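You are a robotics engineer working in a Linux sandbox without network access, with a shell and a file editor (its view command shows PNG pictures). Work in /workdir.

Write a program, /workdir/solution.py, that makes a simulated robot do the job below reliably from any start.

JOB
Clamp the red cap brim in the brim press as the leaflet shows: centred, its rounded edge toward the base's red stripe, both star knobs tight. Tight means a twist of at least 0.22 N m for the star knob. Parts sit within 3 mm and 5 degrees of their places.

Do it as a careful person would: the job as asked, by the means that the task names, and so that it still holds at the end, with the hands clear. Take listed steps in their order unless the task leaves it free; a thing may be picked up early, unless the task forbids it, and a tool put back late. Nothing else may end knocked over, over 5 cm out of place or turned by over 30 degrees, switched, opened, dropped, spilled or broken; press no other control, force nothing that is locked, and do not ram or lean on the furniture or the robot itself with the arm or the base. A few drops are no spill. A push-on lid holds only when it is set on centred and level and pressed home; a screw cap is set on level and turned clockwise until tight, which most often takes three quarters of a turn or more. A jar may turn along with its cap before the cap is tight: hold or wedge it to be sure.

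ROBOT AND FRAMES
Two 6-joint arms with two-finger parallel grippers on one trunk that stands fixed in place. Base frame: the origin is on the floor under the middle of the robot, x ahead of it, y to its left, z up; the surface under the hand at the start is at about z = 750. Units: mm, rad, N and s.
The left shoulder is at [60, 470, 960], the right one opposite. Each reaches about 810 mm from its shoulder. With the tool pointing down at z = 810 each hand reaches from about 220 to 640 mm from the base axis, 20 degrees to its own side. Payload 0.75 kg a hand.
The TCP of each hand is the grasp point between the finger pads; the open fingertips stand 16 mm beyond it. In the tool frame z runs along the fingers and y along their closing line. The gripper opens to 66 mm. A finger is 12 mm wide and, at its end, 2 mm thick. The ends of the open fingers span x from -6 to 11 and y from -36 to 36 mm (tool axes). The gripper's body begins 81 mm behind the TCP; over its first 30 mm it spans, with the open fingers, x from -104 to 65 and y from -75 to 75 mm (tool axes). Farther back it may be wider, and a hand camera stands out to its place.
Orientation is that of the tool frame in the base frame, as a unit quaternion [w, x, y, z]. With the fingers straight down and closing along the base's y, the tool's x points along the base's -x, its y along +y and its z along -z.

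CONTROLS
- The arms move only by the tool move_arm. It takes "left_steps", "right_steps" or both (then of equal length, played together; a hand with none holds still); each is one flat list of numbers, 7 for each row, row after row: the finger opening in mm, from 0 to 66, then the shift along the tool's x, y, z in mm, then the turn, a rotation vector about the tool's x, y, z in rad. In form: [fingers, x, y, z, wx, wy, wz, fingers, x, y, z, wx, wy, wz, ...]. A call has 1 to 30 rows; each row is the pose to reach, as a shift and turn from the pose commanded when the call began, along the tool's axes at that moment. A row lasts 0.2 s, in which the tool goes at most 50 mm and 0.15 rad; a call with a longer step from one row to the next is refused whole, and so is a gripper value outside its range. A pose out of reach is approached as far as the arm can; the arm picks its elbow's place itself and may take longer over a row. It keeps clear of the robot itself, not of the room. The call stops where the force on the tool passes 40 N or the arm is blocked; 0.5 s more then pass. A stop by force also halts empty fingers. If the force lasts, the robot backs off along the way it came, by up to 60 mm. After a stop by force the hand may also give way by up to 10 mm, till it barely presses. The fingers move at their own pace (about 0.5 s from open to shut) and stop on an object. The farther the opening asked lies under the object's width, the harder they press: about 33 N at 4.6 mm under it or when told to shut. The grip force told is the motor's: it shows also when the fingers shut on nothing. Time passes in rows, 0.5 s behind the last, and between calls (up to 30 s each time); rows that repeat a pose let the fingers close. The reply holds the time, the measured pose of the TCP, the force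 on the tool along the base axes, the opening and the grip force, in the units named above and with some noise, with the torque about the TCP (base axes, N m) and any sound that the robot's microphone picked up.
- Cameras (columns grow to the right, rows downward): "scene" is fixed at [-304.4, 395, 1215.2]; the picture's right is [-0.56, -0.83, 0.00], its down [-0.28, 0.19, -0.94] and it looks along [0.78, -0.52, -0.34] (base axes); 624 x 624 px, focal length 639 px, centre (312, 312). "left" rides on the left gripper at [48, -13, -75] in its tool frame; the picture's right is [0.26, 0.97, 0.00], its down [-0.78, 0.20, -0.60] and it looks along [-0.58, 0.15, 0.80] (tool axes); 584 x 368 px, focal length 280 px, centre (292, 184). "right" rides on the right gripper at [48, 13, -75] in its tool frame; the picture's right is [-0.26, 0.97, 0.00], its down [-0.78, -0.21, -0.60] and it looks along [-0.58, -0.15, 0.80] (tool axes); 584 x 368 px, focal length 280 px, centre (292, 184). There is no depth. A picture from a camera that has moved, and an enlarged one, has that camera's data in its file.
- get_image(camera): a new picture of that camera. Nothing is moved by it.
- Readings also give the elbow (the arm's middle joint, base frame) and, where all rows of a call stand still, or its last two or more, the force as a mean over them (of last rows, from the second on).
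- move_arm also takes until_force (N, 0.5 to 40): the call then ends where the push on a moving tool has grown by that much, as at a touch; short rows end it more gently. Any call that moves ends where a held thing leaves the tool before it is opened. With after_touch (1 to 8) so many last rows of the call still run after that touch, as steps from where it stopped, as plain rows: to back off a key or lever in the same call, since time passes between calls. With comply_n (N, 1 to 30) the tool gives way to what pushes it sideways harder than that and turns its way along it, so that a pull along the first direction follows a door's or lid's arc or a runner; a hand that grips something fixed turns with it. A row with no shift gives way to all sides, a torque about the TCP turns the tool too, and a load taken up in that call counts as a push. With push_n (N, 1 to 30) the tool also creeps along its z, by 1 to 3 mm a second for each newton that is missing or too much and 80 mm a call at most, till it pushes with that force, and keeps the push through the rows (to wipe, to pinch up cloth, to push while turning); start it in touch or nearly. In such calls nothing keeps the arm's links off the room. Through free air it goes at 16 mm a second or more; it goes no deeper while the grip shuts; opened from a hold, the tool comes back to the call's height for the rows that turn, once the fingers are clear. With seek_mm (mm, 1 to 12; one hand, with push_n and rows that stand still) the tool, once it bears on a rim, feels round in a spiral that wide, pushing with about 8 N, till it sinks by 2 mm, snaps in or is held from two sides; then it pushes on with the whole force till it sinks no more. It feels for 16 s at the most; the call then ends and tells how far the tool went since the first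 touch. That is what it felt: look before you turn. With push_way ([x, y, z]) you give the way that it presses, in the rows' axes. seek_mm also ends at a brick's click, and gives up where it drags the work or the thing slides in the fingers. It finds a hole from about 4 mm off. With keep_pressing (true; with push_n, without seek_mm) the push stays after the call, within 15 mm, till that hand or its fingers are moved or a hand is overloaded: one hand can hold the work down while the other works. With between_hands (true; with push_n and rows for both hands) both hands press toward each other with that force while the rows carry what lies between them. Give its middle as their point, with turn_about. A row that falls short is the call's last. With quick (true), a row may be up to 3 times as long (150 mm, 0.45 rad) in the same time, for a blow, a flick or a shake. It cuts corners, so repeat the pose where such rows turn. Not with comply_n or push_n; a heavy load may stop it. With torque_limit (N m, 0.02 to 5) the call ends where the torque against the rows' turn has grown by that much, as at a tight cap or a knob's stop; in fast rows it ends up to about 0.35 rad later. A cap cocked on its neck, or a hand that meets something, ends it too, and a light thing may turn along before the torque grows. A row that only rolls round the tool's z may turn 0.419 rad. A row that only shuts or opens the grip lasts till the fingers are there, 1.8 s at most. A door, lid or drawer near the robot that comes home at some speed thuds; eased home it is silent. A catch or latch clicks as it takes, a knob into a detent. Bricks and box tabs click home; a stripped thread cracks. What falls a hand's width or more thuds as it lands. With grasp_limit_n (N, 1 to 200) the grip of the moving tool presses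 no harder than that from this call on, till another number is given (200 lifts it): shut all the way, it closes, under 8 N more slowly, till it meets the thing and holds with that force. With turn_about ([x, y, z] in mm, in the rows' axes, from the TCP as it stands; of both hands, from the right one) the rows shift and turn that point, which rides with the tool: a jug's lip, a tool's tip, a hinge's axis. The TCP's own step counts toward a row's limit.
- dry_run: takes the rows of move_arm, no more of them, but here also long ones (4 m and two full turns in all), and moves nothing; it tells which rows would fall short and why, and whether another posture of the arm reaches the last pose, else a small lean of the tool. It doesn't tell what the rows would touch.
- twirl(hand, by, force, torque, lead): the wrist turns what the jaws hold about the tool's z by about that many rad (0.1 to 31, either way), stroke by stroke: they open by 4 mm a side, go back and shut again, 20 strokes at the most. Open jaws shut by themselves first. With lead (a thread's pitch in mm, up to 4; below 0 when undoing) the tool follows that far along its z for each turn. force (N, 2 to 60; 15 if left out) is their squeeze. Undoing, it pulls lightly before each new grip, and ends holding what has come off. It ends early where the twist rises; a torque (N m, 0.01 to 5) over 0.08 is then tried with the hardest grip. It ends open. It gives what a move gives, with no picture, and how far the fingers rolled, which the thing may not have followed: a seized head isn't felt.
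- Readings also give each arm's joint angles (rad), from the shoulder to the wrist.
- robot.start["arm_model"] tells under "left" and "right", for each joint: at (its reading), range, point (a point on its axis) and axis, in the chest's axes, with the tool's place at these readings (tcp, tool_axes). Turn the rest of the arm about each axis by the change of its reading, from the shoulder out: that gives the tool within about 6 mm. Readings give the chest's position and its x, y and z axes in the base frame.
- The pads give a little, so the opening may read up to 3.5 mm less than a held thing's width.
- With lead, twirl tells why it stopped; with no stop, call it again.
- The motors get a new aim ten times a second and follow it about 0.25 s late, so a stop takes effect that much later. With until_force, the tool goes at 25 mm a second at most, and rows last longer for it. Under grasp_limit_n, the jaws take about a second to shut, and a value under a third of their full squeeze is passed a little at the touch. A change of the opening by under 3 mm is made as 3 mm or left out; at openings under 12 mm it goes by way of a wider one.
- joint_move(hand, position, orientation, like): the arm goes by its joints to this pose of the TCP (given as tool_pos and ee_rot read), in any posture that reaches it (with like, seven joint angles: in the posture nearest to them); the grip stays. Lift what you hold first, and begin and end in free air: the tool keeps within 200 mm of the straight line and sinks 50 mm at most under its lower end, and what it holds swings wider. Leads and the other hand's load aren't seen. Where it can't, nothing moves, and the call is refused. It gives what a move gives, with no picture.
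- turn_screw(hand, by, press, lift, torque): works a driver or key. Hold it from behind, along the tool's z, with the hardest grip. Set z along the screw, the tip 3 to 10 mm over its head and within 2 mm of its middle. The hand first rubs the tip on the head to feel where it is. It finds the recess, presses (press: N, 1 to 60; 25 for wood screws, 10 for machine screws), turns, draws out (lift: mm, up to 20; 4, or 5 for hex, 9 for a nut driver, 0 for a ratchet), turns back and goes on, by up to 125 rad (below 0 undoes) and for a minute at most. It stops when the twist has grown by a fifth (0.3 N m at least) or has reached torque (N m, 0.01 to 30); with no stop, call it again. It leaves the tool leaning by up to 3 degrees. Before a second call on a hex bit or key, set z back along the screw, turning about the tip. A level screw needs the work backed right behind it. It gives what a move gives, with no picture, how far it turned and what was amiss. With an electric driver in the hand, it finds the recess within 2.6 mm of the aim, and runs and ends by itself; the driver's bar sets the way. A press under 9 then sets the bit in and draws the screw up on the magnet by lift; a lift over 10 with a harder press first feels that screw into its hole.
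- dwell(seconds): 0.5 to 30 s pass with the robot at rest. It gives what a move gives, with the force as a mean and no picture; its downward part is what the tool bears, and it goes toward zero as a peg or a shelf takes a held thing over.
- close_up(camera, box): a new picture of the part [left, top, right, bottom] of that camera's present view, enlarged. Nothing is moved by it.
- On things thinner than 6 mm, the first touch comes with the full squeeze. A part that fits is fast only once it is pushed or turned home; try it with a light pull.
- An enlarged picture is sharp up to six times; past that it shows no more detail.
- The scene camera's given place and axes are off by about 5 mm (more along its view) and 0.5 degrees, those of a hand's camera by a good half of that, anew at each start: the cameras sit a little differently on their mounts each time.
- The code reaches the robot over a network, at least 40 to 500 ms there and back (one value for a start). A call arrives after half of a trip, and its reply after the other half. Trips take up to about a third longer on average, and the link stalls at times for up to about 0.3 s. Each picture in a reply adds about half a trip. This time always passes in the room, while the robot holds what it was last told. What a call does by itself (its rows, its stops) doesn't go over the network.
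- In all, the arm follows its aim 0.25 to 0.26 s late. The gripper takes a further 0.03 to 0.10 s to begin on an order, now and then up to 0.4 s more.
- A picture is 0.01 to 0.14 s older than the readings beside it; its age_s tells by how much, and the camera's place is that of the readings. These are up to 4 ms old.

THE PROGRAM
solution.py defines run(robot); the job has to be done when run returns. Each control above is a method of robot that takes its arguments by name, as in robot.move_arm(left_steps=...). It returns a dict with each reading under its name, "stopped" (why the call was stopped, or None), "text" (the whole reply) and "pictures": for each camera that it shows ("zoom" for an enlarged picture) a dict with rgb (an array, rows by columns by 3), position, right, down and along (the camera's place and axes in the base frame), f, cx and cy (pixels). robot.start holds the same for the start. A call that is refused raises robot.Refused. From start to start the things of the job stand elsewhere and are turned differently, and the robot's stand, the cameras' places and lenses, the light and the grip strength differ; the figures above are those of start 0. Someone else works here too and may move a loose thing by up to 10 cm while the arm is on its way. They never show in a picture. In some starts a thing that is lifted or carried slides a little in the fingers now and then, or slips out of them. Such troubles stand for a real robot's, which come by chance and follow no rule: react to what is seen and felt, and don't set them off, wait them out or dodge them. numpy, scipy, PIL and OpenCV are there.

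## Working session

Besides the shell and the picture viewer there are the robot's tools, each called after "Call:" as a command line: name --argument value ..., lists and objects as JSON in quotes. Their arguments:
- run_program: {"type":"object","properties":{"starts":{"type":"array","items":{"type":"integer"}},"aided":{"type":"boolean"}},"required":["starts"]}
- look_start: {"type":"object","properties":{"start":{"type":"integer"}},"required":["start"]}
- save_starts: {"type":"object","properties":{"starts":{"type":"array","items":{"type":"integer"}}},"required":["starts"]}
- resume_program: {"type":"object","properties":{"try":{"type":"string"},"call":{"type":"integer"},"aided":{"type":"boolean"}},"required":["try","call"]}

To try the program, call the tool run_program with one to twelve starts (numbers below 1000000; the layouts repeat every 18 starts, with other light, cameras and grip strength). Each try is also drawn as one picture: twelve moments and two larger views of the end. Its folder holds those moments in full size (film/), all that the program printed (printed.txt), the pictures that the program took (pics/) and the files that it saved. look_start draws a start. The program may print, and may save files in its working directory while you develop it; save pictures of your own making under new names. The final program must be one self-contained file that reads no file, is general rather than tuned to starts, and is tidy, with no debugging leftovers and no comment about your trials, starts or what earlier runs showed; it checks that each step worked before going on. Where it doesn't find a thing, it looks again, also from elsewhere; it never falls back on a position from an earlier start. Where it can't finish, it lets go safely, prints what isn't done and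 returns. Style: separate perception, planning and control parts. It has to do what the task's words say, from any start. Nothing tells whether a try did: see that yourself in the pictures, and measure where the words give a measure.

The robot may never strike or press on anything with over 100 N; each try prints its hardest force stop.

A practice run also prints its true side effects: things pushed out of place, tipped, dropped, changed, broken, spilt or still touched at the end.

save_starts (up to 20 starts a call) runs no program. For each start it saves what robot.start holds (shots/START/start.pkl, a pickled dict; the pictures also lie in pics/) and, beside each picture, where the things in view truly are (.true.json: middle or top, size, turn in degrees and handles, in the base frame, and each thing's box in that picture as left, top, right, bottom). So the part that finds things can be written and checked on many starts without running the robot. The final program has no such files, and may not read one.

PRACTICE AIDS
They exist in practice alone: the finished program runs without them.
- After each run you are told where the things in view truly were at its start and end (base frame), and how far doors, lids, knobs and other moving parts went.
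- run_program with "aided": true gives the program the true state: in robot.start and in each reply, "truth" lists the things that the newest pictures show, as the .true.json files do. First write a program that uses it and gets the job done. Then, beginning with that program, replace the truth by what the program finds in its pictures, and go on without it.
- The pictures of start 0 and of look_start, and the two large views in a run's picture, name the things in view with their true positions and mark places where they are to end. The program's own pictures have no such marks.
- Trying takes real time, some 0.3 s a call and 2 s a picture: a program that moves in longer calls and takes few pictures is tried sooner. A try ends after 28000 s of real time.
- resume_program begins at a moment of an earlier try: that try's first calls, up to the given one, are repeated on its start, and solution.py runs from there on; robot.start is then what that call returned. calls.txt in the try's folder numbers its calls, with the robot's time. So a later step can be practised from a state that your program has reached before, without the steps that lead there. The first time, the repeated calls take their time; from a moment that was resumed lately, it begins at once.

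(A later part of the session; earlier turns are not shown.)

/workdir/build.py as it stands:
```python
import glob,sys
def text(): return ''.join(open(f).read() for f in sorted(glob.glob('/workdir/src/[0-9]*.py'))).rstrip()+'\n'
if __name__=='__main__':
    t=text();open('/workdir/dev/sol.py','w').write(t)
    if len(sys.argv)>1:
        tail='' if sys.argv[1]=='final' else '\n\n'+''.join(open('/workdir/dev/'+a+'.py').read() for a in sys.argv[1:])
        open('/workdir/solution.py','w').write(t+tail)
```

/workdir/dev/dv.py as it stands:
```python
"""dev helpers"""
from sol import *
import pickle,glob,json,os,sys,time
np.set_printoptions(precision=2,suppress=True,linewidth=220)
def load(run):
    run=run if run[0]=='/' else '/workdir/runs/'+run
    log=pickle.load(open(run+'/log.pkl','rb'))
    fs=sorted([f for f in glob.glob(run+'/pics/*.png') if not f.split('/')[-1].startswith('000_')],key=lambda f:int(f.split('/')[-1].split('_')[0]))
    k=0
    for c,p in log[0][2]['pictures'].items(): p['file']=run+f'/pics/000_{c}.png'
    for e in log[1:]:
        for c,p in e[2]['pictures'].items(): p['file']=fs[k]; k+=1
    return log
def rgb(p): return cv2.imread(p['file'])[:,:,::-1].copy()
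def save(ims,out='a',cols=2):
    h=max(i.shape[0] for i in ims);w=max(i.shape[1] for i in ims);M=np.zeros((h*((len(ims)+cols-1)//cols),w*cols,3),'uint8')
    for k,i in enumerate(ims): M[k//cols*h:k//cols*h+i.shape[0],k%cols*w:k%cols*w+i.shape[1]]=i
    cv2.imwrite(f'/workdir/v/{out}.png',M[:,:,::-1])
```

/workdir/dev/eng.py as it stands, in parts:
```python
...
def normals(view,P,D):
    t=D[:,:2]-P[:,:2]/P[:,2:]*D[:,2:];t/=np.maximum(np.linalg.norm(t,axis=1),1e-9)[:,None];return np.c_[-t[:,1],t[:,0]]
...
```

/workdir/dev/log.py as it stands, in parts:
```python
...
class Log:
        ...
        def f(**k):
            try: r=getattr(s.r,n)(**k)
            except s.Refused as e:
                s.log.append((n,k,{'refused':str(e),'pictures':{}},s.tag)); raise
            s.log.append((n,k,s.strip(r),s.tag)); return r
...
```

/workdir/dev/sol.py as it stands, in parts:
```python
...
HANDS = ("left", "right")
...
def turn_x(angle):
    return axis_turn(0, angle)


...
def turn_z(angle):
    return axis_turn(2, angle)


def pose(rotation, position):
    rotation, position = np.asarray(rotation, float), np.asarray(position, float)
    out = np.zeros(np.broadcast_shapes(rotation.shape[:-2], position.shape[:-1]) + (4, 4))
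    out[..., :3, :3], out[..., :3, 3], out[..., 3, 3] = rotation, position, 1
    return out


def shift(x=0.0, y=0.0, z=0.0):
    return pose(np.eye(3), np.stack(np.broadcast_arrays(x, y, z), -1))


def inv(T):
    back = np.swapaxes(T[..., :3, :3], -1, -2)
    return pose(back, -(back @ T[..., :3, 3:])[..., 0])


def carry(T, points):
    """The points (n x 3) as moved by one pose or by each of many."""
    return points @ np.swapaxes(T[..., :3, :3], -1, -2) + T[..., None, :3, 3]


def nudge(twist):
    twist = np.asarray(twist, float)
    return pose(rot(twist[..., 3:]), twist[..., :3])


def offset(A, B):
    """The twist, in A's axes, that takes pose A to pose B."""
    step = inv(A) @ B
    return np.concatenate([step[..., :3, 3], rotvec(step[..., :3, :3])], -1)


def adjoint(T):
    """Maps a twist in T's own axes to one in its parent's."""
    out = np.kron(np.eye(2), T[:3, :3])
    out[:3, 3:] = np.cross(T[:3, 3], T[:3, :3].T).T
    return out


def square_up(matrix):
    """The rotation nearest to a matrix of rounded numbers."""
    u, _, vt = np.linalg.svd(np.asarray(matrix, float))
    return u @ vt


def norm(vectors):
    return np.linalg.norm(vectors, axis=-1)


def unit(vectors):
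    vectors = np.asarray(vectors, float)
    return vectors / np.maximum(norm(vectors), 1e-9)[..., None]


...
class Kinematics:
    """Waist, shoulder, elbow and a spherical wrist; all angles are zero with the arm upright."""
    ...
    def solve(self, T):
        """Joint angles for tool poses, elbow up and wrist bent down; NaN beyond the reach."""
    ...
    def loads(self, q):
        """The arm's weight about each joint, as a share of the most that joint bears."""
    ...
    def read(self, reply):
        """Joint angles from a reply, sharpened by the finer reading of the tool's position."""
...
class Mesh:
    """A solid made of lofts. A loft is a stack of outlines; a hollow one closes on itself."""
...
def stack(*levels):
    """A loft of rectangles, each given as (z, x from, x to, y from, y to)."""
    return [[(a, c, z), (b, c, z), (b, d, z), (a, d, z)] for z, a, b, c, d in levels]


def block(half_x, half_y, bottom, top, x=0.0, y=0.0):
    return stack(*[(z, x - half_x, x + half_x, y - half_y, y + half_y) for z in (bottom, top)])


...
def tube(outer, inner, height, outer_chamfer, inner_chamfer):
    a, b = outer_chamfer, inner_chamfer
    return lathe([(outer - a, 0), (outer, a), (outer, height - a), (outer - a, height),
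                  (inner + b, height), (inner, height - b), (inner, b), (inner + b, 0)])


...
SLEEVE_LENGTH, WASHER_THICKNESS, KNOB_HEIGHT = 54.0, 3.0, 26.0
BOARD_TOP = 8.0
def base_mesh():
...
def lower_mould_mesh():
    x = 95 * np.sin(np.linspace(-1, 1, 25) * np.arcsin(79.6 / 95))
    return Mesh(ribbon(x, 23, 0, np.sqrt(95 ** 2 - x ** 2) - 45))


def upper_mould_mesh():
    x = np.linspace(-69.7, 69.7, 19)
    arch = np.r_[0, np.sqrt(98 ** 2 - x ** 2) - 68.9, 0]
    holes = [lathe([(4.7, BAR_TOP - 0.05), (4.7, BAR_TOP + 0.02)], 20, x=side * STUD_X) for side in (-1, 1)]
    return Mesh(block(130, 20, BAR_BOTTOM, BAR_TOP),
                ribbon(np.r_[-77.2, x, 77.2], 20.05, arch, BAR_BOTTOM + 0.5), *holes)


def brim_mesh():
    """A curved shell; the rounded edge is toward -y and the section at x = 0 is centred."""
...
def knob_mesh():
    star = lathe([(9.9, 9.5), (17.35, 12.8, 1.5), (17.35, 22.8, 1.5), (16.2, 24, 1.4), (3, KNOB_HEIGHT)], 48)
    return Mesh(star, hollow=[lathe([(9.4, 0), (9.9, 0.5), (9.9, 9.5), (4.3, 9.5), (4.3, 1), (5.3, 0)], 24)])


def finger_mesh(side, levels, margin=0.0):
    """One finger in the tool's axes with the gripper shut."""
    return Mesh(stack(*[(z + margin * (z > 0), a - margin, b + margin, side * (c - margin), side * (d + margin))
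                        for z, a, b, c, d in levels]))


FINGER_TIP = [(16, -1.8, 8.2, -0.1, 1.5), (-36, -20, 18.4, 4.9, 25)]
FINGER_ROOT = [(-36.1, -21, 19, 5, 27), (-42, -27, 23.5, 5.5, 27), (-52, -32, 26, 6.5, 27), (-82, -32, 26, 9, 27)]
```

```bash
cd /workdir && cat > src/25_kinds.py <<'E'

@dataclass(eq=False)
class Kind:
    """What is known of a kind of thing before it is seen."""
    name: str
    mesh: Mesh
    colours: tuple
    rests: tuple = ((0.0, 2 * np.pi),)   # (roll about x, the turn after which it looks the same)
    lifts: tuple = (0.0,)                # heights above a board at which holders offer it
    round: bool = False                  # turns freely about its own z
    trusted: float = -np.inf             # the mesh is exact only above this z

    def resting(self, roll, yaw, x, y, floor):
        """The pose with the middle over (x, y) and the lowest point at the height `floor`."""
        rolled = turn_x(roll) @ shift(*-self.mesh.middle)
        return shift(x, y, floor - carry(rolled, self.mesh.vertices)[:, 2].min()) @ turn_z(yaw) @ rolled


WHOLE, HALF, QUARTER = 2 * np.pi, np.pi, np.pi / 2
BASE = Kind("press base", base_mesh(), ("steel", "red"))
BRIM_BOARD = Kind("brim board", Mesh(block(130, 85, 0, BOARD_TOP)), ("board", "mould", "red"), ((0, HALF),))
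CLAMP_BOARD = Kind("clamp board", Mesh(block(145, 85, 0, BOARD_TOP)), ("board", "mould"), ((0, HALF),))
LOWER = Kind("lower mould", lower_mould_mesh(), ("mould",), ((0, HALF), (QUARTER, WHOLE)))
UPPER = Kind("upper mould", upper_mould_mesh(), ("mould",), ((0, HALF), (QUARTER, WHOLE), (HALF, HALF)))
BRIM = Kind("brim", brim_mesh(), ("red",), ((0, WHOLE), (HALF, WHOLE)), lifts=(0, 11))
SLEEVE = Kind("sleeve", Mesh(hollow=[tube(10, 4.4, SLEEVE_LENGTH, 0.5, 1)]), ("white",),
              ((0, 0), (QUARTER, HALF)), round=True)
WASHER = Kind("washer", Mesh(hollow=[tube(12, 4.35, WASHER_THICKNESS, 0.5, 0.5)]), ("zinc",),
              ((0, 0),), lifts=(0, 10), round=True)
KNOB = Kind("star knob", knob_mesh(), ("black",),
            ((0, WHOLE / 6), (1.0, WHOLE), (QUARTER, WHOLE), (HALF, WHOLE / 6)))
FINGERS = {side: Kind("finger", finger_mesh(side, FINGER_TIP), ("black",), trusted=-28) for side in (1, -1)}
FINGER_HULLS = {side: finger_mesh(side, FINGER_TIP + FINGER_ROOT, 0.7) for side in (1, -1)}
GRIPPER_BODY = Mesh(stack((-81, -104, 65, -75, 75), (-200, -60, 40, -75, 75)))

E
cat > src/30_vision.py <<'E'

# ======================================================================================
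# Perception: pictures
# ======================================================================================

OPPONENT = np.array([[1 / 3, 1 / 3, 1 / 3], [1.2, -1.2, 0], [0.6, 0.6, -1.2]], np.float32)


class View:
    """A picture, with the readings of both arms when it was taken."""

    def __init__(self, camera, picture, joints, openings):
        self.camera, self.joints, self.openings = camera, joints, openings
        self.rgb = np.asarray(picture["rgb"])
        self.f = picture["f"]
        self.centre = np.array([picture["cx"], picture["cy"]]) - 0.5
        self.size = np.array(self.rgb.shape[1::-1])
        self.white = np.ones(3)
        self.mask(())

    def project(self, points):
        return points[..., :2] / np.maximum(points[..., 2:], 1) * self.f + self.centre

    def mask(self, solids):
        """Leave out the border and what these (mesh, pose in the camera's axes) cover."""
        free = np.ones(self.rgb.shape[:2], np.uint8)
        for mesh, T in solids:
            corners = carry(T, mesh.vertices)[mesh.faces]
            for triangle in self.project(corners[corners[..., 2].min(1) > 1]):
                cv2.fillConvexPoly(free, np.round(triangle).astype(np.int32), 0)
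        self.free = cv2.erode(free, np.ones((5, 5), np.uint8), borderValue=0)
        self.maps = {}

    def index(self, pixels, level=0):
        """Flat indices of the nearest pixels in the picture shrunk by `level` halvings."""
        width, height = self.size >> level
        spot = ((pixels + 0.5) * ((width, height) / self.size)).astype(np.int32)
        return np.clip(spot[..., 1], 0, height - 1) * width + np.clip(spot[..., 0], 0, width - 1)

    def is_free(self, pixels):
        return self.free.ravel()[self.index(pixels)] > 0

    def shrunk(self, image, level):
        return cv2.resize(image, tuple(self.size >> level), interpolation=cv2.INTER_AREA)

    @cached_property
    def tones(self):
        """Brightness and two colour differences, with about the same grain at all levels."""
        return cv2.GaussianBlur(np.sqrt(self.rgb.astype(np.float32) + 4) @ OPPONENT.T, (0, 0), 0.6)

    @cached_property
    def faint(self):
        """The step in tone that just stands out from the grain."""
        return max(0.15, 2.5 * np.median(norm(self.tones[::4, 2::4] - self.tones[::4, :-2:4])))

    def share(self, colours):
        """How likely each pixel shows one of these materials."""
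        if "materials" not in self.maps:
            self.maps["materials"] = materials(self.rgb, self.white)
        return self.maps["materials"][..., [MATERIALS.index(name) for name in colours]].sum(-1)

    def rim_map(self, colours, level):
        """Per pixel, four numbers that `rim_weights` turns into the evidence for an outline."""
        if (colours, level) not in self.maps:
            gx, gy = slopes(self.shrunk(self.tones, level))
            xx, yy, xy = (gx * gx).sum(2), (gy * gy).sum(2), (gx * gy).sum(2)
            edge = np.dstack([xx - yy, 2 * xy]) / (xx + yy + 0.5 ** 2)[..., None]
            step = -np.dstack(slopes(self.shrunk(self.share(colours), level)))
            free = self.shrunk(self.free.astype(np.float32), level) > 0.99
            free = cv2.erode(free.astype(np.uint8), np.ones((3, 3), np.uint8), borderValue=0)
            self.maps[colours, level] = (np.dstack([edge, step]) * free[..., None]).reshape(-1, 4)
        return self.maps[colours, level]

    def edges_near(self, pixels, normals, reach):
        """How far along each normal the likeliest edge lies, and how distinct it is (0 to 1)."""
        half = int(np.ceil(2.5 * reach)) + 2
        steps = np.arange(-half, half + 1)
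        along = normals[:, ::-1] * (1, -1)
        grid = (pixels[:, None, None] + along[:, None, None] * np.array([-1.5, 0, 1.5])[:, None, None]
                + normals[:, None, None] * steps[:, None]).astype(np.float32)
        tones = cv2.remap(self.tones, grid.reshape(len(pixels), -1, 2), None, cv2.INTER_LINEAR,
                          borderMode=cv2.BORDER_REPLICATE).reshape(len(pixels), 3, -1, 3).mean(1)
        step = norm(tones[:, 2:] - tones[:, :-2])
        before, here, after = step[:, :-2], step[:, 1:-1], step[:, 2:]
        peak = (here >= before) & (here > after) & (here > self.faint)
        merit = peak * np.minimum(here, 2) * np.exp(-0.5 * (steps[2:-2] / reach) ** 2)
        best = np.arange(len(pixels)), merit.argmax(1)
        bend = np.minimum(before - 2 * here + after, -1e-6)
        distance = (steps[2:-2] + 0.5 * (before - after) / bend)[best]
        return distance * peak[best], peak[best] * np.minimum(here[best] / (3 * self.faint), 1)


def slopes(image):
    return cv2.Sobel(image, cv2.CV_32F, 1, 0) / 4, cv2.Sobel(image, cv2.CV_32F, 0, 1) / 4


def rim_weights(normals):
    """An outline shows as an edge across its normal, and as the end of the thing's colour."""
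    x, y = normals.T
    return np.c_[x * x - y * y, 2 * x * y, x, y].astype(np.float32) / 2


def hidden(points, solids):
    """Which points lie behind one of the solids (mesh, pose), all in the camera's axes."""
    out = np.zeros(len(points), bool)
    rays = points / points[:, 2:]
    for mesh, T in solids:
        vertices = carry(T, mesh.vertices)
        near = ~out & (points[:, 2] > vertices[:, 2].min())
        if vertices[:, 2].min() > 5:
            spread = vertices / vertices[:, 2:]
            near &= ((rays >= spread.min(0)) & (rays <= spread.max(0))).all(1)
        if near.any():
            a, b, c = np.moveaxis(vertices[mesh.faces], 1, 0)
            sides = np.stack([np.cross(b, c), np.cross(c, a), np.cross(a, b)])
            volume = (a * sides[0]).sum(1)
            front = volume < -1e-6
            parts = (sides[:, front] / volume[front, None]) @ rays[near].T
            out[near] = ((parts.min(0) > 1e-9) & (parts.sum(0) * (points[near, 2] - 0.4) > 1)).any(0)
    return out


# ======================================================================================
# Perception: fitting a known shape to pictures
# ======================================================================================

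@dataclass
class Sight:
    """A view, the pose of its camera, and the other solids in the camera's axes."""
    view: View
    camera: np.ndarray
    solids: list


class Outline:
    """Points along those edges of a thing at pose T that a camera would see."""

    def __init__(self, kind, T, sight, count):
        mesh, self.view, self.back = kind.mesh, sight.view, inv(sight.camera)
        seen = self.back @ T
        facing = ((inv(seen)[:3, 3] - mesh.vertices[mesh.faces[:, 0]]) * mesh.normals).sum(1) > 0
        first, second = facing[mesh.edge_faces].T
        chosen = np.flatnonzero((first != second) | (mesh.creased & first & second))
        start, end = np.moveaxis(mesh.vertices[mesh.edges[chosen]], 1, 0)
        lengths = np.cumsum(norm(end - start))
        distance = max(norm(carry(seen, mesh.middle))[0] - mesh.radius / 2, 40)
        gap = max(2.5 * distance / self.view.f, lengths[-1] / count)
        marks = np.arange(gap / 2, lengths[-1], gap)
        on = np.searchsorted(lengths, marks)
        self.tangents = unit(end - start)[on]
        self.points = end[on] - self.tangents * (lengths[on] - marks)[:, None]
        self.rim = (first != second)[chosen][on]
        outward = mesh.normals[mesh.edge_faces[chosen][on]].sum(1)
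        across = np.cross(self.points - inv(seen)[:3, 3], self.tangents)
        self.tangents *= np.where((across * outward).sum(1) < 0, -1, 1)[:, None]
        self.keep((carry(seen, self.points)[:, 2] > 15) & (self.points[:, 2] > kind.trusted))
        self.keep(~hidden(carry(seen, self.points), [(mesh, seen)] + sight.solids))
        self.place(T)

    def keep(self, which):
        self.points, self.tangents, self.rim = self.points[which], self.tangents[which], self.rim[which]

    def place(self, T):
        """Pixels, outward normals, and the slope of each point's move along its normal by twist."""
        seen = self.back @ T
        points = carry(seen, self.points)
        across = np.cross(points, self.tangents @ seen[:3, :3].T)
        across /= np.maximum(norm(across[:, :2]), 1e-9)[:, None]
        self.pixels, self.normals = self.view.project(points), across[:, :2]
        self.scale = self.view.f / np.maximum(points[:, 2], 1)
        slope = across * self.scale[:, None] @ seen[:3, :3]
        self.slopes = np.c_[slope, np.cross(self.points, slope)]

    def evidence(self, colours, poses, level):
        """For each of many poses, the summed evidence for the rim."""
        pixels = self.view.project(carry((self.back @ poses).astype(np.float32),
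                                         self.points[self.rim].astype(np.float32)))
        found = self.view.rim_map(colours, level)[self.view.index(pixels, level)]
        return found.reshape(len(poses), -1) @ rim_weights(self.normals[self.rim]).ravel()


@dataclass
class Fit:
    """A fitted pose. A twist x from it costs x'Hx / 2 - g'x, with H information and g pull."""
    pose: np.ndarray
    information: np.ndarray = field(default_factory=lambda: np.zeros((6, 6)))
    pull: np.ndarray = field(default_factory=lambda: np.zeros(6))
    points: int = 0        # points of the rim in view
    match: float = 0.0     # the share of them that lie on an edge


def search(kind, sights, T, spread):
    """The pose whose rim best agrees with the pictures, among those the covariance allows."""
    outlines = [Outline(kind, T, sight, 260) for sight in sights]
    outlines = [outline for outline in outlines if outline.rim.sum() > 5]
    if not outlines:
        return T
    slopes = np.vstack([outline.slopes[outline.rim] for outline in outlines])
    root = np.linalg.cholesky(spread)
    motion = (slopes @ root).T @ (slopes @ root) / len(slopes)
    blur = np.sqrt(np.trace(motion))
    if blur < 1.0:
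        return T
    extent = max(np.ptp(outline.pixels, axis=0).min() for outline in outlines)
    top = int(np.clip(np.log2(min(blur / 2, extent / 7) + 1e-9), 0, 3))
    draw = np.random.default_rng(0).standard_normal
    trials = np.vstack([np.zeros(6), draw((int(np.clip(100 * (blur / 2 ** top) ** 2, 200, 3000)), 6))])
    for level in np.repeat(np.arange(top, -1, -1), 2):
        poses = T @ nudge(trials @ root.T)
        merit = sum(outline.evidence(kind.colours, poses, level) for outline in outlines)
        best = trials[np.argsort(0.5 * (trials ** 2).sum(1) - 150 * merit / len(slopes))[:20]]
        jitter = np.linalg.cholesky(np.linalg.inv(4 * np.eye(6) + motion / (0.45 * 2 ** level) ** 2))
        trials = np.vstack([best, np.repeat(best, 15, 0) + draw((300, 6)) @ jitter.T])
    return T @ nudge(root @ best[0])


def fit(kind, sights, guess, spread):
    """Fit a thing's edges to the pictures, from a guess with this covariance of twist."""
    T = search(kind, sights, guess, spread)
    stiffness = np.linalg.inv(spread)
    for reach in (2.0, 1.5, 1.2, 1.0, 1.0):
        if reach in (2.0, 1.2):
            outlines = [Outline(kind, T, sight, 700) for sight in sights]
            for outline in outlines:
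                outline.keep(outline.view.is_free(outline.pixels))
        result, matched = Fit(T), 0
        for outline in (outline for outline in outlines if len(outline.points)):
            outline.place(T)
            slack = max(1.0, 0.25 * np.median(outline.scale))
            miss, clear = outline.view.edges_near(outline.pixels, outline.normals, reach * slack)
            weight = clear * np.where(outline.rim, 1, 0.5) / (1 + (miss / (0.6 * reach * slack)) ** 2) ** 2
            weight /= (0.4 * slack) ** 2 * max(1, weight.sum() / 25)
            result.information += outline.slopes.T @ (outline.slopes * weight[:, None])
            result.pull += outline.slopes.T @ (weight * miss)
            result.points += outline.rim.sum()
            matched += (outline.rim & (clear > 0) & (np.abs(miss) < 0.9 * slack)).sum()
        result.match = matched / max(result.points, 1)
        if kind.round:
            result.information[5] = result.information[:, 5] = result.pull[5] = 0
        T = T @ nudge(np.linalg.solve(result.information + stiffness,
                                      result.pull - stiffness @ offset(guess, T)))
    return result

E
cat > src/28_colour.py <<'E'

MATERIALS = ("table", "board", "mould", "red", "steel", "black", "white", "zinc")


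def materials(rgb, white):
    return np.zeros(rgb.shape[:2] + (len(MATERIALS),), np.float32)

E
cat > src/35_world.py <<'E'

# ======================================================================================
# Perception: one estimate of where the things, the hands and the cameras truly are
# ======================================================================================

@dataclass(eq=False)
class Thing:
    """A thing, with its pose in its parent: the room (None), a hand or another thing."""
    kind: Kind
    parent: object
    local: np.ndarray
    slot: slice = None


def spread_of(kind, T, across, up, tilt, yaw):
    """The covariance of twist for these deviations, in the parent's axes about the middle."""
    about = adjoint(inv(T) @ shift(*carry(T, kind.mesh.middle)[0]))
    return about @ np.diag(np.square([across, across, up, tilt, tilt, yaw])) @ about.T


class World:
    """An iterated Kalman filter over the things' poses and the errors of arms and cameras.

    An arm's errors are the pose of its stand, joint offsets, flex under its own weight,
    the camera's mount, and a slack that is renewed as the arm moves.
    """

    ARM_ERRORS = {"stand": [4, 4, 4, 0.012, 0.012, 0.001], "joints": [0.035] * 6,
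                  "flex": [1e-6, 0.015, 0.015, 0.006, 0.006, 1e-6], "slack": [0.001] * 6,
                  "mount": [2.5, 2.5, 2.5, 0.006, 0.006, 0.006]}
    SCENE_ERROR = [5, 5, 9, 0.009, 0.009, 0.009]
    SIGHTING_ERROR = np.diag(np.square([0.1] * 3 + [0.0005] * 3))

    def __init__(self, start):
        self.arms = {hand: Kinematics(start, hand) for hand in HANDS}
        errors = {(hand, name): size for hand in HANDS for name, size in self.ARM_ERRORS.items()}
        errors["scene", "mount"] = self.SCENE_ERROR
        self.slots = {key: slice(6 * i, 6 * i + 6) for i, key in enumerate(errors)}
        self.cov = np.diag(np.square(np.concatenate(list(errors.values()))))
        self.errors = np.zeros(len(self.cov))
        self.mounts = {name: camera_pose(picture) for name, picture in start["pictures"].items()}
        for hand in HANDS:
            self.mounts[hand] = inv(self.arms[hand].start_tool) @ self.mounts[hand]
        self.last_joints = {hand: self.arms[hand].read(start) for hand in HANDS}
        self.things = []

    # ---- poses

    def error(self, *key):
        return self.errors[self.slots[key]]

    def stand(self, hand):
        at = shift(*self.arms[hand].shoulder)
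        return at @ nudge(self.error(hand, "stand")) @ inv(at)

    def bend(self, hand, q):
        """How far the true joint angles lie from those read."""
        return (self.error(hand, "joints") + self.error(hand, "slack")
                + self.error(hand, "flex") * self.arms[hand].loads(q))

    def tool(self, hand, q):
        """The true tool poses for these joint readings."""
        return self.stand(hand) @ self.arms[hand].tool(q + self.bend(hand, q))

    def joints_for(self, hand, T):
        """The joint readings for these true tool poses; NaN beyond the reach."""
        q = self.arms[hand].solve(inv(self.stand(hand)) @ T)
        return q - self.bend(hand, q - self.error(hand, "joints"))

    def mount(self, camera):
        return self.mounts[camera] @ nudge(self.error(camera, "mount"))

    def pose(self, what, joints=None):
        """The pose in the room of a thing or a hand."""
        if what is None:
            return np.eye(4)
        if isinstance(what, Thing):
            return self.pose(what.parent, joints) @ what.local
        return self.tool(what, (joints or self.last_joints)[what])

    def camera(self, view):
        return self.pose(view.camera if view.camera in HANDS else None, view.joints) @ self.mount(view.camera)

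    def motion(self, what, joints):
        """How each entry of the state moves a thing or a hand, as twists in the room."""
        if isinstance(what, Thing):
            out = self.motion(what.parent, joints)
            if what.slot:
                out[:, what.slot] = adjoint(self.pose(what, joints))
            return out
        out = np.zeros((6, len(self.cov)))
        if what in HANDS:
            arm, q = self.arms[what], joints[what]
            screws = adjoint(self.stand(what)) @ arm.screws(q + self.bend(what, q))
            out[:, self.slots[what, "stand"]] = adjoint(shift(*arm.shoulder))
            out[:, self.slots[what, "joints"]] = out[:, self.slots[what, "slack"]] = screws
            out[:, self.slots[what, "flex"]] = screws * arm.loads(q)
        return out

    def relative(self, view, thing):
        """A thing's pose in a camera, and how the state moves it there (in the thing's axes)."""
        T, camera = self.pose(thing, view.joints), self.camera(view)
        motion = self.motion(thing, view.joints) - self.motion(view.camera, view.joints)
        motion[:, self.slots[view.camera, "mount"]] -= adjoint(camera)
        return inv(camera) @ T, adjoint(inv(T)) @ motion

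    # ---- changes

    def add(self, kind, local, spread, parent=None):
        thing = Thing(kind, parent, local, slice(len(self.cov), len(self.cov) + 6))
        self.cov = np.pad(self.cov, (0, 6))
        self.things.append(thing)
        self.put(thing, parent, local, spread)
        return thing

    def put(self, thing, parent, local, spread):
        """Forget what was known of a thing's pose and take this instead."""
        thing.parent, thing.local = parent, local
        self.cov[thing.slot] = self.cov[:, thing.slot] = 0
        self.cov[thing.slot, thing.slot] = spread

    def loosen(self, thing, spread):
        self.cov[thing.slot, thing.slot] += spread

    def follow(self, joints):
        """Take new joint readings; the farther an arm went, the less of its slack remains."""
        for hand in HANDS:
            kept = np.exp(-norm(joints[hand] - self.last_joints[hand]) / 0.4)
            slot = self.slots[hand, "slack"]
            self.errors[slot] *= kept
            self.cov[slot] *= kept
            self.cov[:, slot] *= kept
            self.cov[slot, slot] += (1 - kept ** 2) * np.diag(np.square(self.ARM_ERRORS["slack"]))
        self.last_joints = dict(joints)

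    def correct(self, step):
        self.errors += step[:len(self.errors)]
        for thing in self.things:
            thing.local = thing.local @ nudge(step[thing.slot])

    def absorb(self, view, thing, found):
        """Update the state with a fit whose pose is in the camera's axes."""
        total = np.zeros(len(self.cov))
        for _ in range(3):
            T, slope = self.relative(view, thing)
            lever = self.cov @ slope.T
            gain = np.linalg.inv(np.eye(6) + found.information @ (slope @ lever + self.SIGHTING_ERROR))
            step = lever @ gain @ (found.pull - found.information @ (offset(found.pose, T) - slope @ total))
            self.correct(step - total)
            total = step
        self.cov -= lever @ gain @ found.information @ lever.T
        self.cov = (self.cov + self.cov.T) / 2


def camera_pose(picture):
    axes = [picture["right"], picture["down"], picture["along"]]
    return pose(square_up(np.transpose(axes)), picture["position"])

E
cat > src/40_eyes.py <<'E'

# ======================================================================================
# Perception: looking, tracking and finding
# ======================================================================================

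class Eyes:
    """Takes pictures and keeps the world's estimate in step with them."""

    def __init__(self, link, world):
        self.link, self.world = link, world
        self.whites = {}

    def view_of(self, camera, picture, reply):
        arms = self.world.arms
        joints = {hand: arms[hand].read(reply) for hand in HANDS}
        if camera in HANDS:
            exact = arms[camera].solve(camera_pose(picture) @ inv(self.world.mounts[camera]))
            if np.abs(exact - joints[camera]).max() < 0.02:
                joints[camera] = exact
        view = View(camera, picture, joints, {hand: reply[hand + "_opening"] for hand in HANDS})
        self.prepare(view)
        return view

    def prepare(self, view):
        """Mask the camera's own fingers and set its white balance."""
        view.white = self.whites.get(view.camera, view.white)
        if view.camera in HANDS:
            back = inv(self.world.mount(view.camera))
            view.mask([(hull, back @ shift(y=side * view.openings[view.camera] / 2))
                       for side, hull in FINGER_HULLS.items()])

    def sight(self, view, without=None):
        """What may hide a thing in this view: the other things and the other grippers."""
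        world = self.world
        camera = world.camera(view)
        solids = [(thing.kind.mesh, world.pose(thing, view.joints))
                  for thing in world.things if thing is not without]
        for hand in set(HANDS) - {view.camera}:
            tool = world.pose(hand, view.joints)
            solids += [(GRIPPER_BODY, tool)] + [(hull, tool @ shift(y=side * view.openings[hand] / 2))
                                                for side, hull in FINGER_HULLS.items()]
        return Sight(view, camera, [(mesh, inv(camera) @ T) for mesh, T in solids])

    def track(self, view, thing, least=0.55):
        """Fit a thing where it is expected, and use the fit if it is good."""
        world = self.world
        T, slope = world.relative(view, thing)
        solids = self.sight(view, thing).solids if thing.slot else []
        spread = 1.5 * slope @ world.cov @ slope.T + world.SIGHTING_ERROR
        found = fit(thing.kind, [Sight(view, np.eye(4), solids)], T, spread)
        if found.points >= 20 and found.match >= least:
            world.absorb(view, thing, found)
        return found

    def track_fingers(self, view):
        """The fingertips tell how the camera sits on its hand."""
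        view.mask(())
        fits = [self.track(view, Thing(kind, view.camera, shift(y=side * view.openings[view.camera] / 2)), 0.6)
                for side, kind in FINGERS.items()]
        self.prepare(view)
        return fits

E
cat >> dev/dv.py <<'E'
NAMES={'press base':BASE,'brim board':BRIM_BOARD,'clamp board':CLAMP_BOARD,'lower mould':LOWER,'upper mould':UPPER,'cap brim':BRIM,'stop sleeve':SLEEVE,'washer':WASHER,'star knob':KNOB}
SURVEYS=[f'009_start{i}' for i in range(18,27)]+[f'010_start{i}' for i in range(27,36)]
def truth_of(log):
    out=[]
    for e in log:
        for t in e[2].get('truth',[]):
            if 'yaw' in t and not any(o['name']==t['name'] and norm(np.subtract(o['centre'],t['centre']))<15 for o in out): out.append(t)
    return out
def truth_pose(t):
    k=NAMES[t['name']];yaw=np.radians(t['yaw'])+{BRIM_BOARD:np.pi/2,CLAMP_BOARD:np.pi/2,KNOB:np.pi/6}.get(k,0)
    if t['tilt'] not in(0,180): return None
    return k.resting(np.radians(t['tilt']),yaw,*t['centre'][:2],t['foot_top_z'][0])
def views_of(log,eyes):
    last=log[0][2];out=[]
    for i,e in enumerate(log):
        r=e[2]
        if 'left_opening' in r: last=r
        if i and e[0] in('get_image','close_up'):
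            p=list(r['pictures'].values())[0];v=eyes.view_of(e[1]['camera'],dict(p,rgb=rgb(p)),last);v.i=i;v.file=p['file'];out.append(v)
    return out
def overlay(eyes,v,scale=1,gain=1.5,things=None):
    im=cv2.resize(np.clip(v.rgb*gain,0,255).astype('uint8'),None,fx=scale,fy=scale,interpolation=cv2.INTER_CUBIC)
    for t in things or eyes.world.things:
        o=Outline(t.kind,eyes.world.pose(t,v.joints),eyes.sight(v,t),1500)
        ok=v.is_free(o.pixels)
        for (x,y),r in zip((o.pixels[ok]+.5)*scale,o.rim[ok]): im[int(y),int(x)]=(0,255,0) if r else (0,255,255)
    return im
E
cat > dev/u1.py <<'E'
from dv import *
out={}
for run in [SURVEYS[int(a)] for a in sys.argv[1:]] or SURVEYS:
    log=load(run);W=World(log[0][2]);E=Eyes(None,W);V=views_of(log,E);t0=time.time()
    for t in truth_of(log):
        if t['name'] in NAMES and truth_pose(t) is not None:
            k=NAMES[t['name']];T=truth_pose(t);W.add(k,T,spread_of(k,T,.5,.4,.003,.01))
    ff=[[round(f.match,1) for f in E.track_fingers(v)] for v in V if v.camera!='scene']
    for v in V: E.prepare(v)
    big=lambda t:-t.kind.mesh.radius
    res=[]
    for v in V:
        W.follow(v.joints);res.append([E.track(v,t) for t in sorted(W.things,key=big)])
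    print(run,'%.1fs'%(time.time()-t0),np.mean(ff).round(2),[round(sum(f.match*f.points for f in r)/sum(f.points for f in r),2).item() for r in res])
    if sys.argv[1:]:
        for r in res: print(' '.join('%s:%d/%.2f'%(t.kind.name[:3],f.points,f.match) for t,f in zip(sorted(W.things,key=big),r) if f.points))
        print(W.errors.reshape(-1,6)*[1,1,1,57,57,57]);save([overlay(E,v) for v in V[1:5]+V[7:11]])
E
python build.py && cd dev && export OMP_NUM_THREADS=1 && python u1.py 6
```

```text
009_start24 3.8s 0.98 [0.84, 0.93, 0.9, 0.87, 0.89, 0.93, 0.9, 0.6, 0.77, 0.77, 0.78, 0.77, 0.84]
cla:313/0.97 bri:130/0.89 pre:406/0.70 upp:371/0.90 sle:62/0.73 sle:62/0.77 sta:65/0.89 was:36/0.78 was:39/0.67
bri:266/0.86 pre:69/1.00 bri:159/1.00
bri:279/0.89 pre:314/0.84 bri:185/0.99
bri:237/0.88 pre:384/0.81 bri:188/1.00
bri:332/0.89 pre:276/0.82 bri:151/1.00
cla:45/0.98 bri:254/0.96 pre:441/0.87 upp:27/0.96 bri:122/1.00 sle:39/1.00 sle:50/0.96
cla:71/0.82 bri:283/0.88 pre:298/0.90 bri:123/1.00 sle:24/0.92 was:28/0.86
cla:103/0.45 bri:77/0.83 pre:467/0.59 upp:80/0.65 bri:77/0.82 sta:42/0.21 was:17/0.29
cla:142/0.94 pre:496/0.59 upp:290/0.86 sle:69/1.00 sta:44/1.00 was:35/0.91 was:35/0.91
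cla:146/0.90 bri:104/0.91 pre:428/0.58 upp:161/0.89 sle:31/1.00 sta:43/0.98 was:38/0.84 was:36/1.00
cla:158/0.86 bri:87/1.00 pre:495/0.67 upp:115/0.83 bri:47/0.85 sle:30/0.93 sle:46/1.00 was:3/1.00
cla:238/0.97 upp:294/0.50 sle:64/0.88 sle:67/0.87 sta:43/0.95 was:32/0.97 was:35/0.94
cla:227/0.94 bri:159/0.87 pre:270/0.64 upp:59/0.95 bri:110/0.95 sle:65/0.95 sta:43/0.98 was:38/0.79
[[-0.43  0.64  2.62  0.68  0.11  0.  ]
 [-0.   -0.01  0.    0.66  0.1  -0.15]
 [ 0.    0.   -0.01 -0.05 -0.05  0.  ]
 [ 0.   -0.   -0.    0.    0.    0.  ]
 [ 2.32  0.63  2.72  0.03 -0.11  0.17]
 [-1.8  -3.14 -1.58  0.2  -0.66 -0.  ]
 [ 0.   -0.01  0.01  0.12 -1.9   4.88]
 [ 0.    0.01  0.   -0.01  0.21  0.  ]
 [ 0.   -0.   -0.    0.04 -0.03  0.  ]
 [ 1.21  1.07  1.56  0.07  0.03  0.29]
 [ 1.32 -2.5  16.67  0.11  0.11 -0.03]]
```

View /workdir/v/a.png

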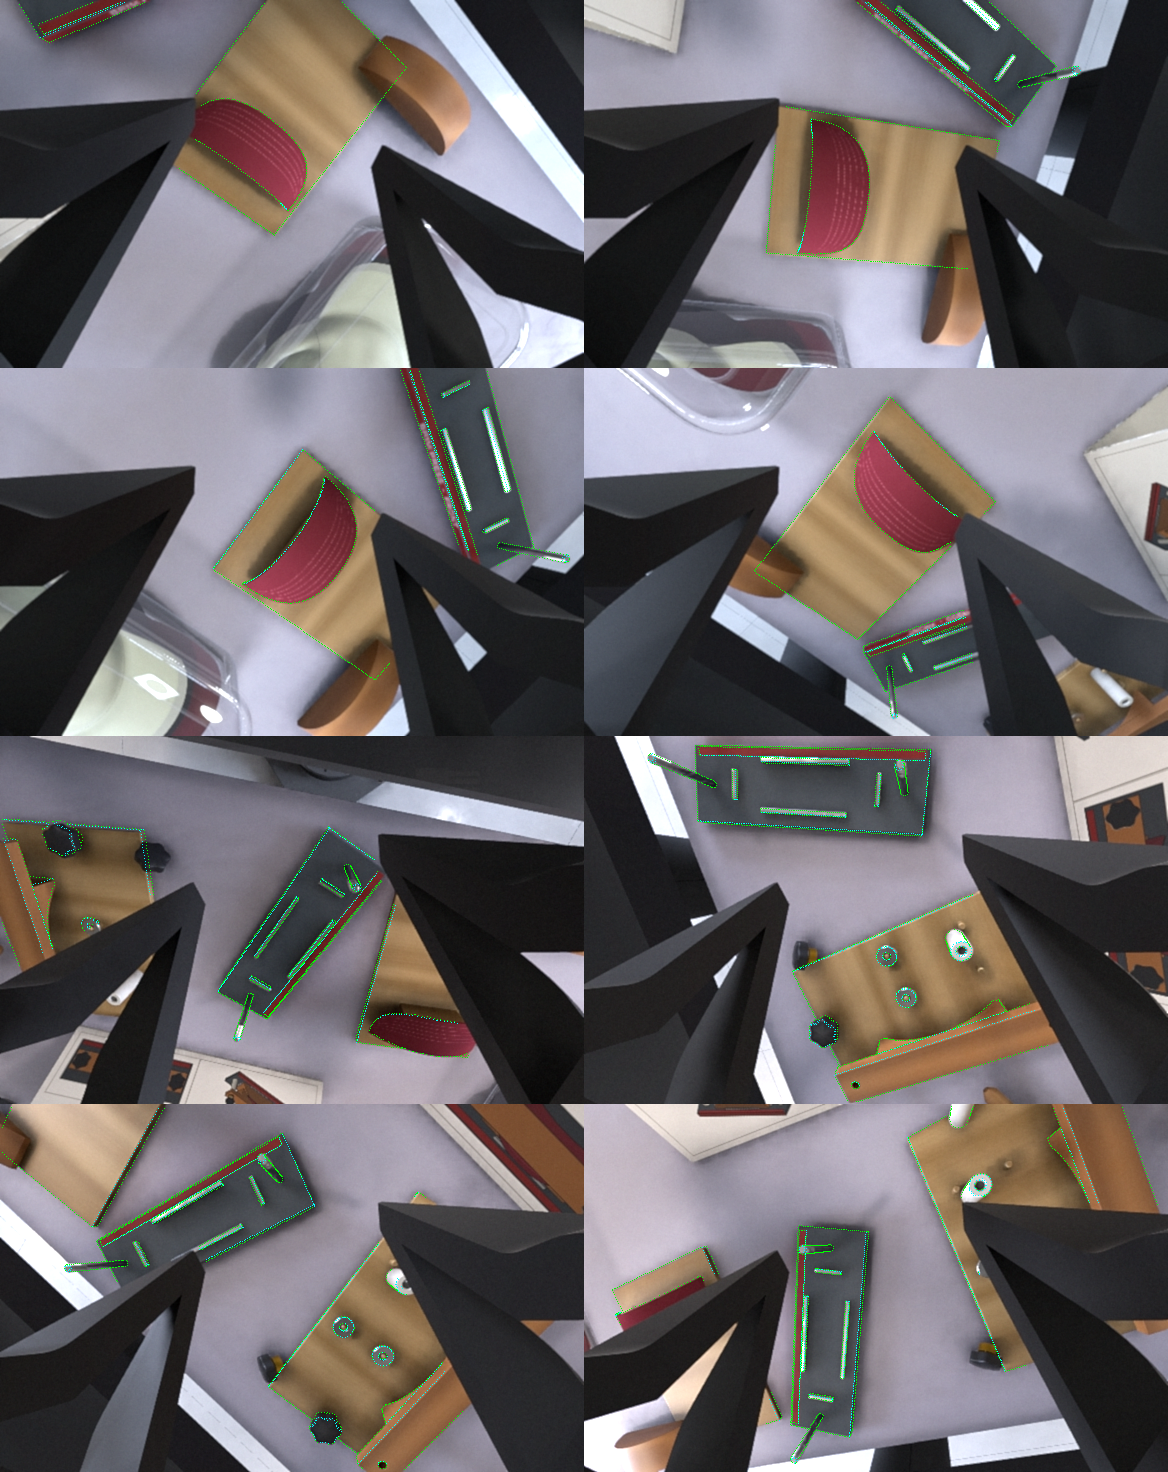

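```bash
cd /workdir/dev && export OMP_NUM_THREADS=1 && python u1.py
```

```text
009_start18 3.4s 0.98 [0.83, 0.87, 0.8, 0.88, 0.89, 0.92, 0.88, 0.86, 0.89, 0.96, 0.95, 0.79, 0.9]
009_start19 3.8s 0.98 [0.88, 0.4, 0.52, 0.34, 0.43, 0.6, 0.38, 0.81, 0.85, 0.92, 0.85, 0.79, 0.85]
009_start20 3.3s 0.99 [0.9, 0.87, 0.94, 0.91, 0.99, 0.89, 0.84, 0.87, 0.97, 0.88, 0.89, 0.92, 0.93]
009_start21 3.3s 0.98 [0.79, 0.79, 0.78, 0.85, 0.84, 0.91, 0.95, 0.9, 0.91, 0.88, 0.86, 0.86, 0.91]
009_start22 3.4s 0.96 [0.82, 0.81, 0.79, 0.8, 0.89, 0.8, 0.8, 0.78, 0.84, 0.81, 0.87, 0.83, 0.91]
009_start23 3.5s 0.98 [0.85, 0.9, 0.54, 0.9, 0.81, 0.87, 0.98, 0.85, 0.85, 0.86, 0.82, 0.93, 0.89]
009_start24 3.8s 0.98 [0.84, 0.93, 0.9, 0.87, 0.89, 0.93, 0.9, 0.6, 0.77, 0.77, 0.78, 0.77, 0.84]
009_start25 3.6s 0.98 [0.87, 0.85, 0.87, 0.94, 0.92, 0.88, 0.93, 0.81, 0.95, 0.81, 0.89, 0.93, 0.9]
009_start26 3.3s 0.99 [0.84, 0.87, 0.97, 0.92, 0.85, 0.97, 0.93, 0.83, 0.85, 0.72, 0.88, 0.82, 0.82]
010_start27 3.4s 0.99 [0.63, 0.81, 0.63, 0.66, 0.63, 0.66, 0.75, 0.77, 0.77, 0.82, 0.84, 0.76, 0.7]
010_start28 3.3s 0.99 [0.85, 0.91, 0.84, 0.9, 0.8, 0.9, 0.95, 0.88, 0.88, 0.88, 0.9, 0.92, 0.93]
010_start29 3.5s 1.0 [0.82, 0.6, 0.69, 0.57, 0.78, 0.67, 0.85, 0.9, 0.94, 0.87, 0.84, 0.9, 0.92]
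010_start30 3.5s 1.0 [0.84, 0.89, 0.82, 0.88, 0.81, 0.66, 0.88, 0.58, 0.42, 0.79, 0.53, 0.29, 0.52]
010_start31 3.4s 0.97 [0.83, 0.95, 0.84, 0.94, 0.95, 0.93, 0.85, 0.89, 0.89, 0.88, 0.92, 0.89, 0.91]
010_start32 3.6s 0.98 [0.86, 0.87, 0.87, 0.91, 0.92, 0.93, 0.92, 0.82, 0.87, 0.87, 0.86, 0.77, 0.83]
010_start33 3.2s 0.99 [0.82, 0.94, 0.85, 0.87, 0.94, 0.67, 0.84, 0.91, 0.85, 0.77, 0.9, 0.79, 0.92]
010_start34 3.6s 0.99 [0.85, 0.87, 0.81, 0.91, 0.8, 0.92, 0.96, 0.82, 0.91, 0.78, 0.91, 0.88, 0.91]
010_start35 3.4s 0.99 [0.86, 0.9, 0.9, 0.9, 0.86, 0.87, 0.91, 0.85, 0.92, 0.91, 0.92, 0.89, 0.93]
```

```bash
cd /workdir/dev && cat > u2.py <<'E'
from dv import *
def paint(W,v,truth):
    C=W.camera(v);B=inv(C);h,w=v.free.shape;lab=np.full((h,w),-1,np.int8)
    cb=[t for t in W.things if t.kind is CLAMP_BOARD][0];br=[t for t in truth if t['name']=='cap brush']
    dx,dy=(br[0]['centre'][0]-459,br[0]['centre'][1]+478) if br else (100,0)
    u,vv=np.meshgrid(np.arange(w),np.arange(h));d=np.dstack([(u-v.centre[0])/v.f,(vv-v.centre[1])/v.f,np.ones((h,w))])@C[:3,:3].T
    P=C[:3,3]+d*((750-C[2,3])/np.minimum(d[...,2],-1e-3))[...,None]
    lab[(P[...,0]>150+dx)&(P[...,0]<570)&(P[...,1]>-400+dy)&(P[...,1]<330+dy)]=0
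    tris=[]
    col={BASE:4,BRIM_BOARD:1,CLAMP_BOARD:1,LOWER:2,UPPER:2,BRIM:3,SLEEVE:6,WASHER:7,KNOB:5}
    for t in W.things:
        m=t.kind.mesh;Vv=carry(B@W.pose(t),m.vertices);c=Vv[m.faces];loc=m.vertices[m.faces]
        for f in np.flatnonzero((np.linalg.det(c)<0)&(c[...,2].min(1)>20)):
            l=col[t.kind];z=norm(c[f].mean(0));L=loc[f]
            if l==1: z+=3000
            if t.kind is BASE:
                if L[:,2].max()<14.01: z+=2000;l=4 if L[:,1].max()>-40 else -1
                elif L[:,2].max()<14.2: z+=1000;l=3
                else: l=-1
            if t.kind is KNOB and L[:,2].max()<9.6: l=-1
            if t.kind in(SLEEVE,WASHER) and norm(L[:,:2]).max()<6: l=-1
            tris.append((z,l,v.project(c[f])))
    for z,l,p in sorted(tris,key=lambda a:-a[0]): cv2.fillConvexPoly(lab,(p*16).round().astype(np.int32),int(l),shift=4)
    for t in truth:
        if (t['name'] in NAMES and truth_pose(t) is None) or t['name']=='cap brush':
            r=max(t['size'])/2+3;p=carry(B,np.array([np.add(t['centre'],(a*r,b*r,c*min(r,32))) for a in(-1,1) for b in(-1,1) for c in(-1,1)]))
            if p[:,2].min()>20: cv2.fillConvexPoly(lab,cv2.convexHull(v.project(p).astype(np.int32)),-1)
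    k=np.ones((5,5),'uint8');l8=(lab+1).astype('uint8');lab[(cv2.erode(l8,k)!=cv2.dilate(l8,k))|(v.free==0)]=-1
    return lab
D=[];rng=np.random.default_rng(0)
for run in SURVEYS:
    log=load(run);W=World(log[0][2]);E=Eyes(None,W);V=views_of(log,E);tr=truth_of(log)
    for t in tr:
        if t['name'] in NAMES and truth_pose(t) is not None:
            k=NAMES[t['name']];T=truth_pose(t);W.add(k,T,spread_of(k,T,.5,.4,.003,.01))
    for v in V:
        if v.camera!='scene': E.track_fingers(v)
    for v in V:
        E.prepare(v);W.follow(v.joints);r=[E.track(v,t) for t in sorted(W.things,key=lambda t:-t.kind.mesh.radius)]
        if sum(f.match*f.points for f in r)/sum(f.points for f in r)>.78 and v.camera!='scene':
            lab=paint(W,v,tr);im=cv2.GaussianBlur(v.rgb.astype(np.float32),(0,0),.8)
            D.append((run,v.camera,{l:rng.permutation(im[lab==l])[:500] for l in range(8)}))
pickle.dump(D,open('colours.pkl','wb'))
E
export OMP_NUM_THREADS=1; python u2.py && cat > u3.py <<'E'
from dv import *
D=pickle.load(open('colours.pkl','rb'));wh={}
for r,c,d in D: wh.setdefault((r,c),[]).append(np.median(d[0],0))
for k,v in list(wh.items())[::3]: print(k,np.median(v,0).round(),np.array(v)[:,1].round())
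ims=[np.full((500,500,3),255,'uint8') for i in range(3)]
cols=[(150,80,200),(200,180,0),(255,120,0),(255,0,0),(0,120,120),(0,0,0),(0,200,0),(0,0,255)]
pts=[]
for r,c,d in D:
    w=np.median(wh[r,c],0)
    for l,p in d.items():
        f=np.log((p[:60]+3)/(w+3));L=f.mean(1);a=f[:,0]-f[:,1];b=f[:,1]-f[:,2]
        pts+=[(l,*x) for x in zip(L,a,b)]
for l,L,a,b in np.random.permutation(pts):
    for im,(x,y) in zip(ims,[(a*250+120,380-b*300),(a*250+120,130-L*140),(b*300+120,130-L*140)]):
        if 0<=x<500 and 0<=y<500: im[int(y),int(x)]=cols[int(l)]
save(ims,cols=3)
E
python u3.py
```

```text
('009_start18', 'left') [116.  88.  79.] [ 79.  87.  90.  77.  89. 103.]
('009_start20', 'left') [104. 106. 121.] [106.  97. 110. 117.  91. 107.]
('009_start21', 'right') [ 90.  89. 100.] [77. 94. 99. 84. 76. 97.]
('009_start23', 'left') [100.  97. 108.] [85. 99. 85. 97. 98.]
('009_start24', 'right') [100.  96. 107.] [100.  93.]
('009_start26', 'left') [ 96.  96. 110.] [ 95. 105.  97.  91. 100.  89.]
('010_start27', 'right') [84. 83. 88.] [80. 85.]
('010_start29', 'left') [109. 101. 106.] [100. 101.]
('010_start30', 'right') [ 99.  96. 106.] [96.]
('010_start32', 'left') [91. 87. 94.] [85. 84. 82. 89. 90. 91.]
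('010_start33', 'right') [104.  99. 106.] [102.  99. 113.  85.  85.]
('010_start35', 'left') [113. 102. 103.] [106. 102.  98. 108.  97. 102.]
```

View /workdir/v/a.png

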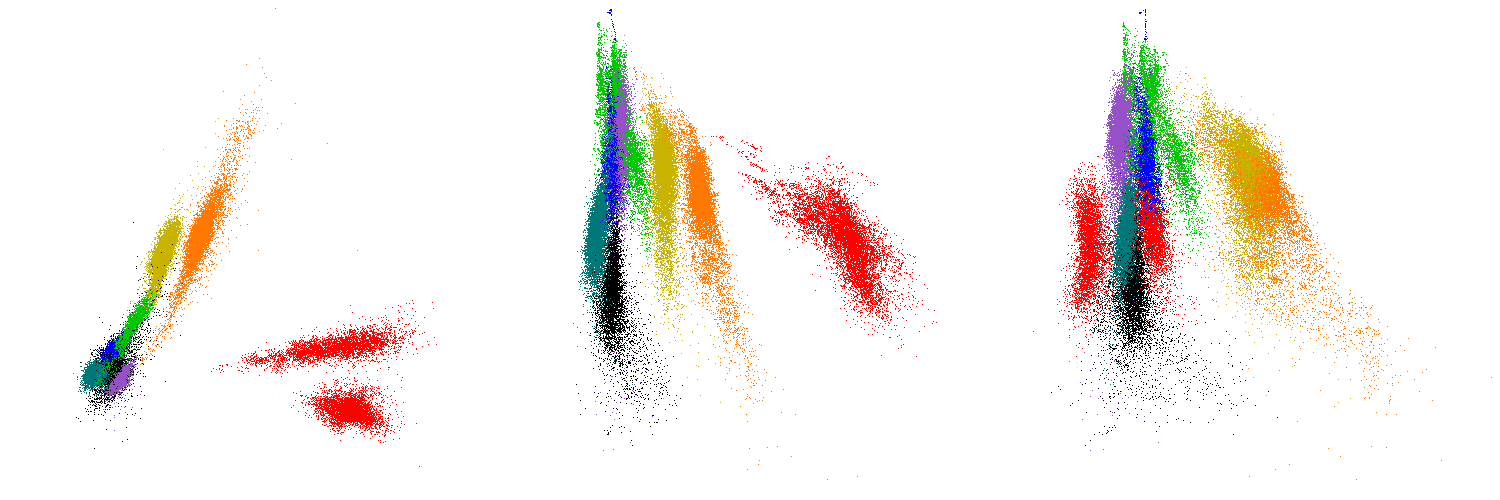

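```bash
cd /workdir/dev && cat > u4.py <<'E'
from dv import *
D=pickle.load(open('colours.pkl','rb'));wh={}
for r,c,d in D: wh.setdefault((r,c),[]).append(np.median(d[0],0))
F={l:[] for l in range(8)}
for r,c,d in D:
    w=np.median(wh[r,c],0)
    for l,p in d.items():
        f=np.log((p[:200]+3)/(w+3));F[l].append(np.c_[f.mean(1),f[:,0]-f[:,1],f[:,1]-f[:,2]])
F={l:np.vstack(f) for l,f in F.items()}
G={'table':F[0],'board':F[1],'mould':F[2],'stripe':F[3][F[3][:,2]>.02],'brim':F[3][F[3][:,2]<.02],'steel':F[4],'black':F[5],'white':F[6],'zinc':F[7]}
for k,f in G.items():
    w=np.ones(len(f))
    for i in range(10):
        m=w@f/w.sum();C=((f-m).T*w)@(f-m)/len(f);d=np.einsum('ni,ij,nj->n',f-m,np.linalg.inv(C),f-m);w=11/(8+d)
    L=np.linalg.cholesky(C+np.diag([.03,.01,.01])**2)
    print('    "%s": ((%s), (%s)),'%(k,', '.join('%.2f'%x for x in m),', '.join('%.3f'%x for x in L[np.tril_indices(3)])))
E
python u4.py
```

```text
    "table": ((-0.01, 0.00, 0.00), (0.175, 0.003, 0.017, 0.002, 0.008, 0.016)),
    "board": ((-0.31, 0.18, 0.42), (0.232, -0.006, 0.024, -0.020, 0.026, 0.031)),
    "mould": ((-0.48, 0.32, 0.48), (0.244, -0.027, 0.029, -0.050, 0.038, 0.040)),
    "stripe": ((-0.72, 0.87, 0.11), (0.176, -0.097, 0.077, -0.011, 0.011, 0.023)),
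    "brim": ((-0.83, 0.92, -0.10), (0.217, -0.041, 0.037, 0.000, -0.011, 0.026)),
    "steel": ((-0.71, -0.09, 0.02), (0.192, 0.011, 0.021, 0.008, 0.004, 0.018)),
    "black": ((-1.14, -0.03, 0.05), (0.222, -0.004, 0.029, -0.003, 0.016, 0.032)),
    "white": ((0.05, 0.00, 0.12), (0.297, -0.032, 0.038, -0.040, 0.045, 0.024)),
    "zinc": ((-0.20, -0.03, 0.09), (0.194, 0.001, 0.017, -0.004, 0.007, 0.017)),
```

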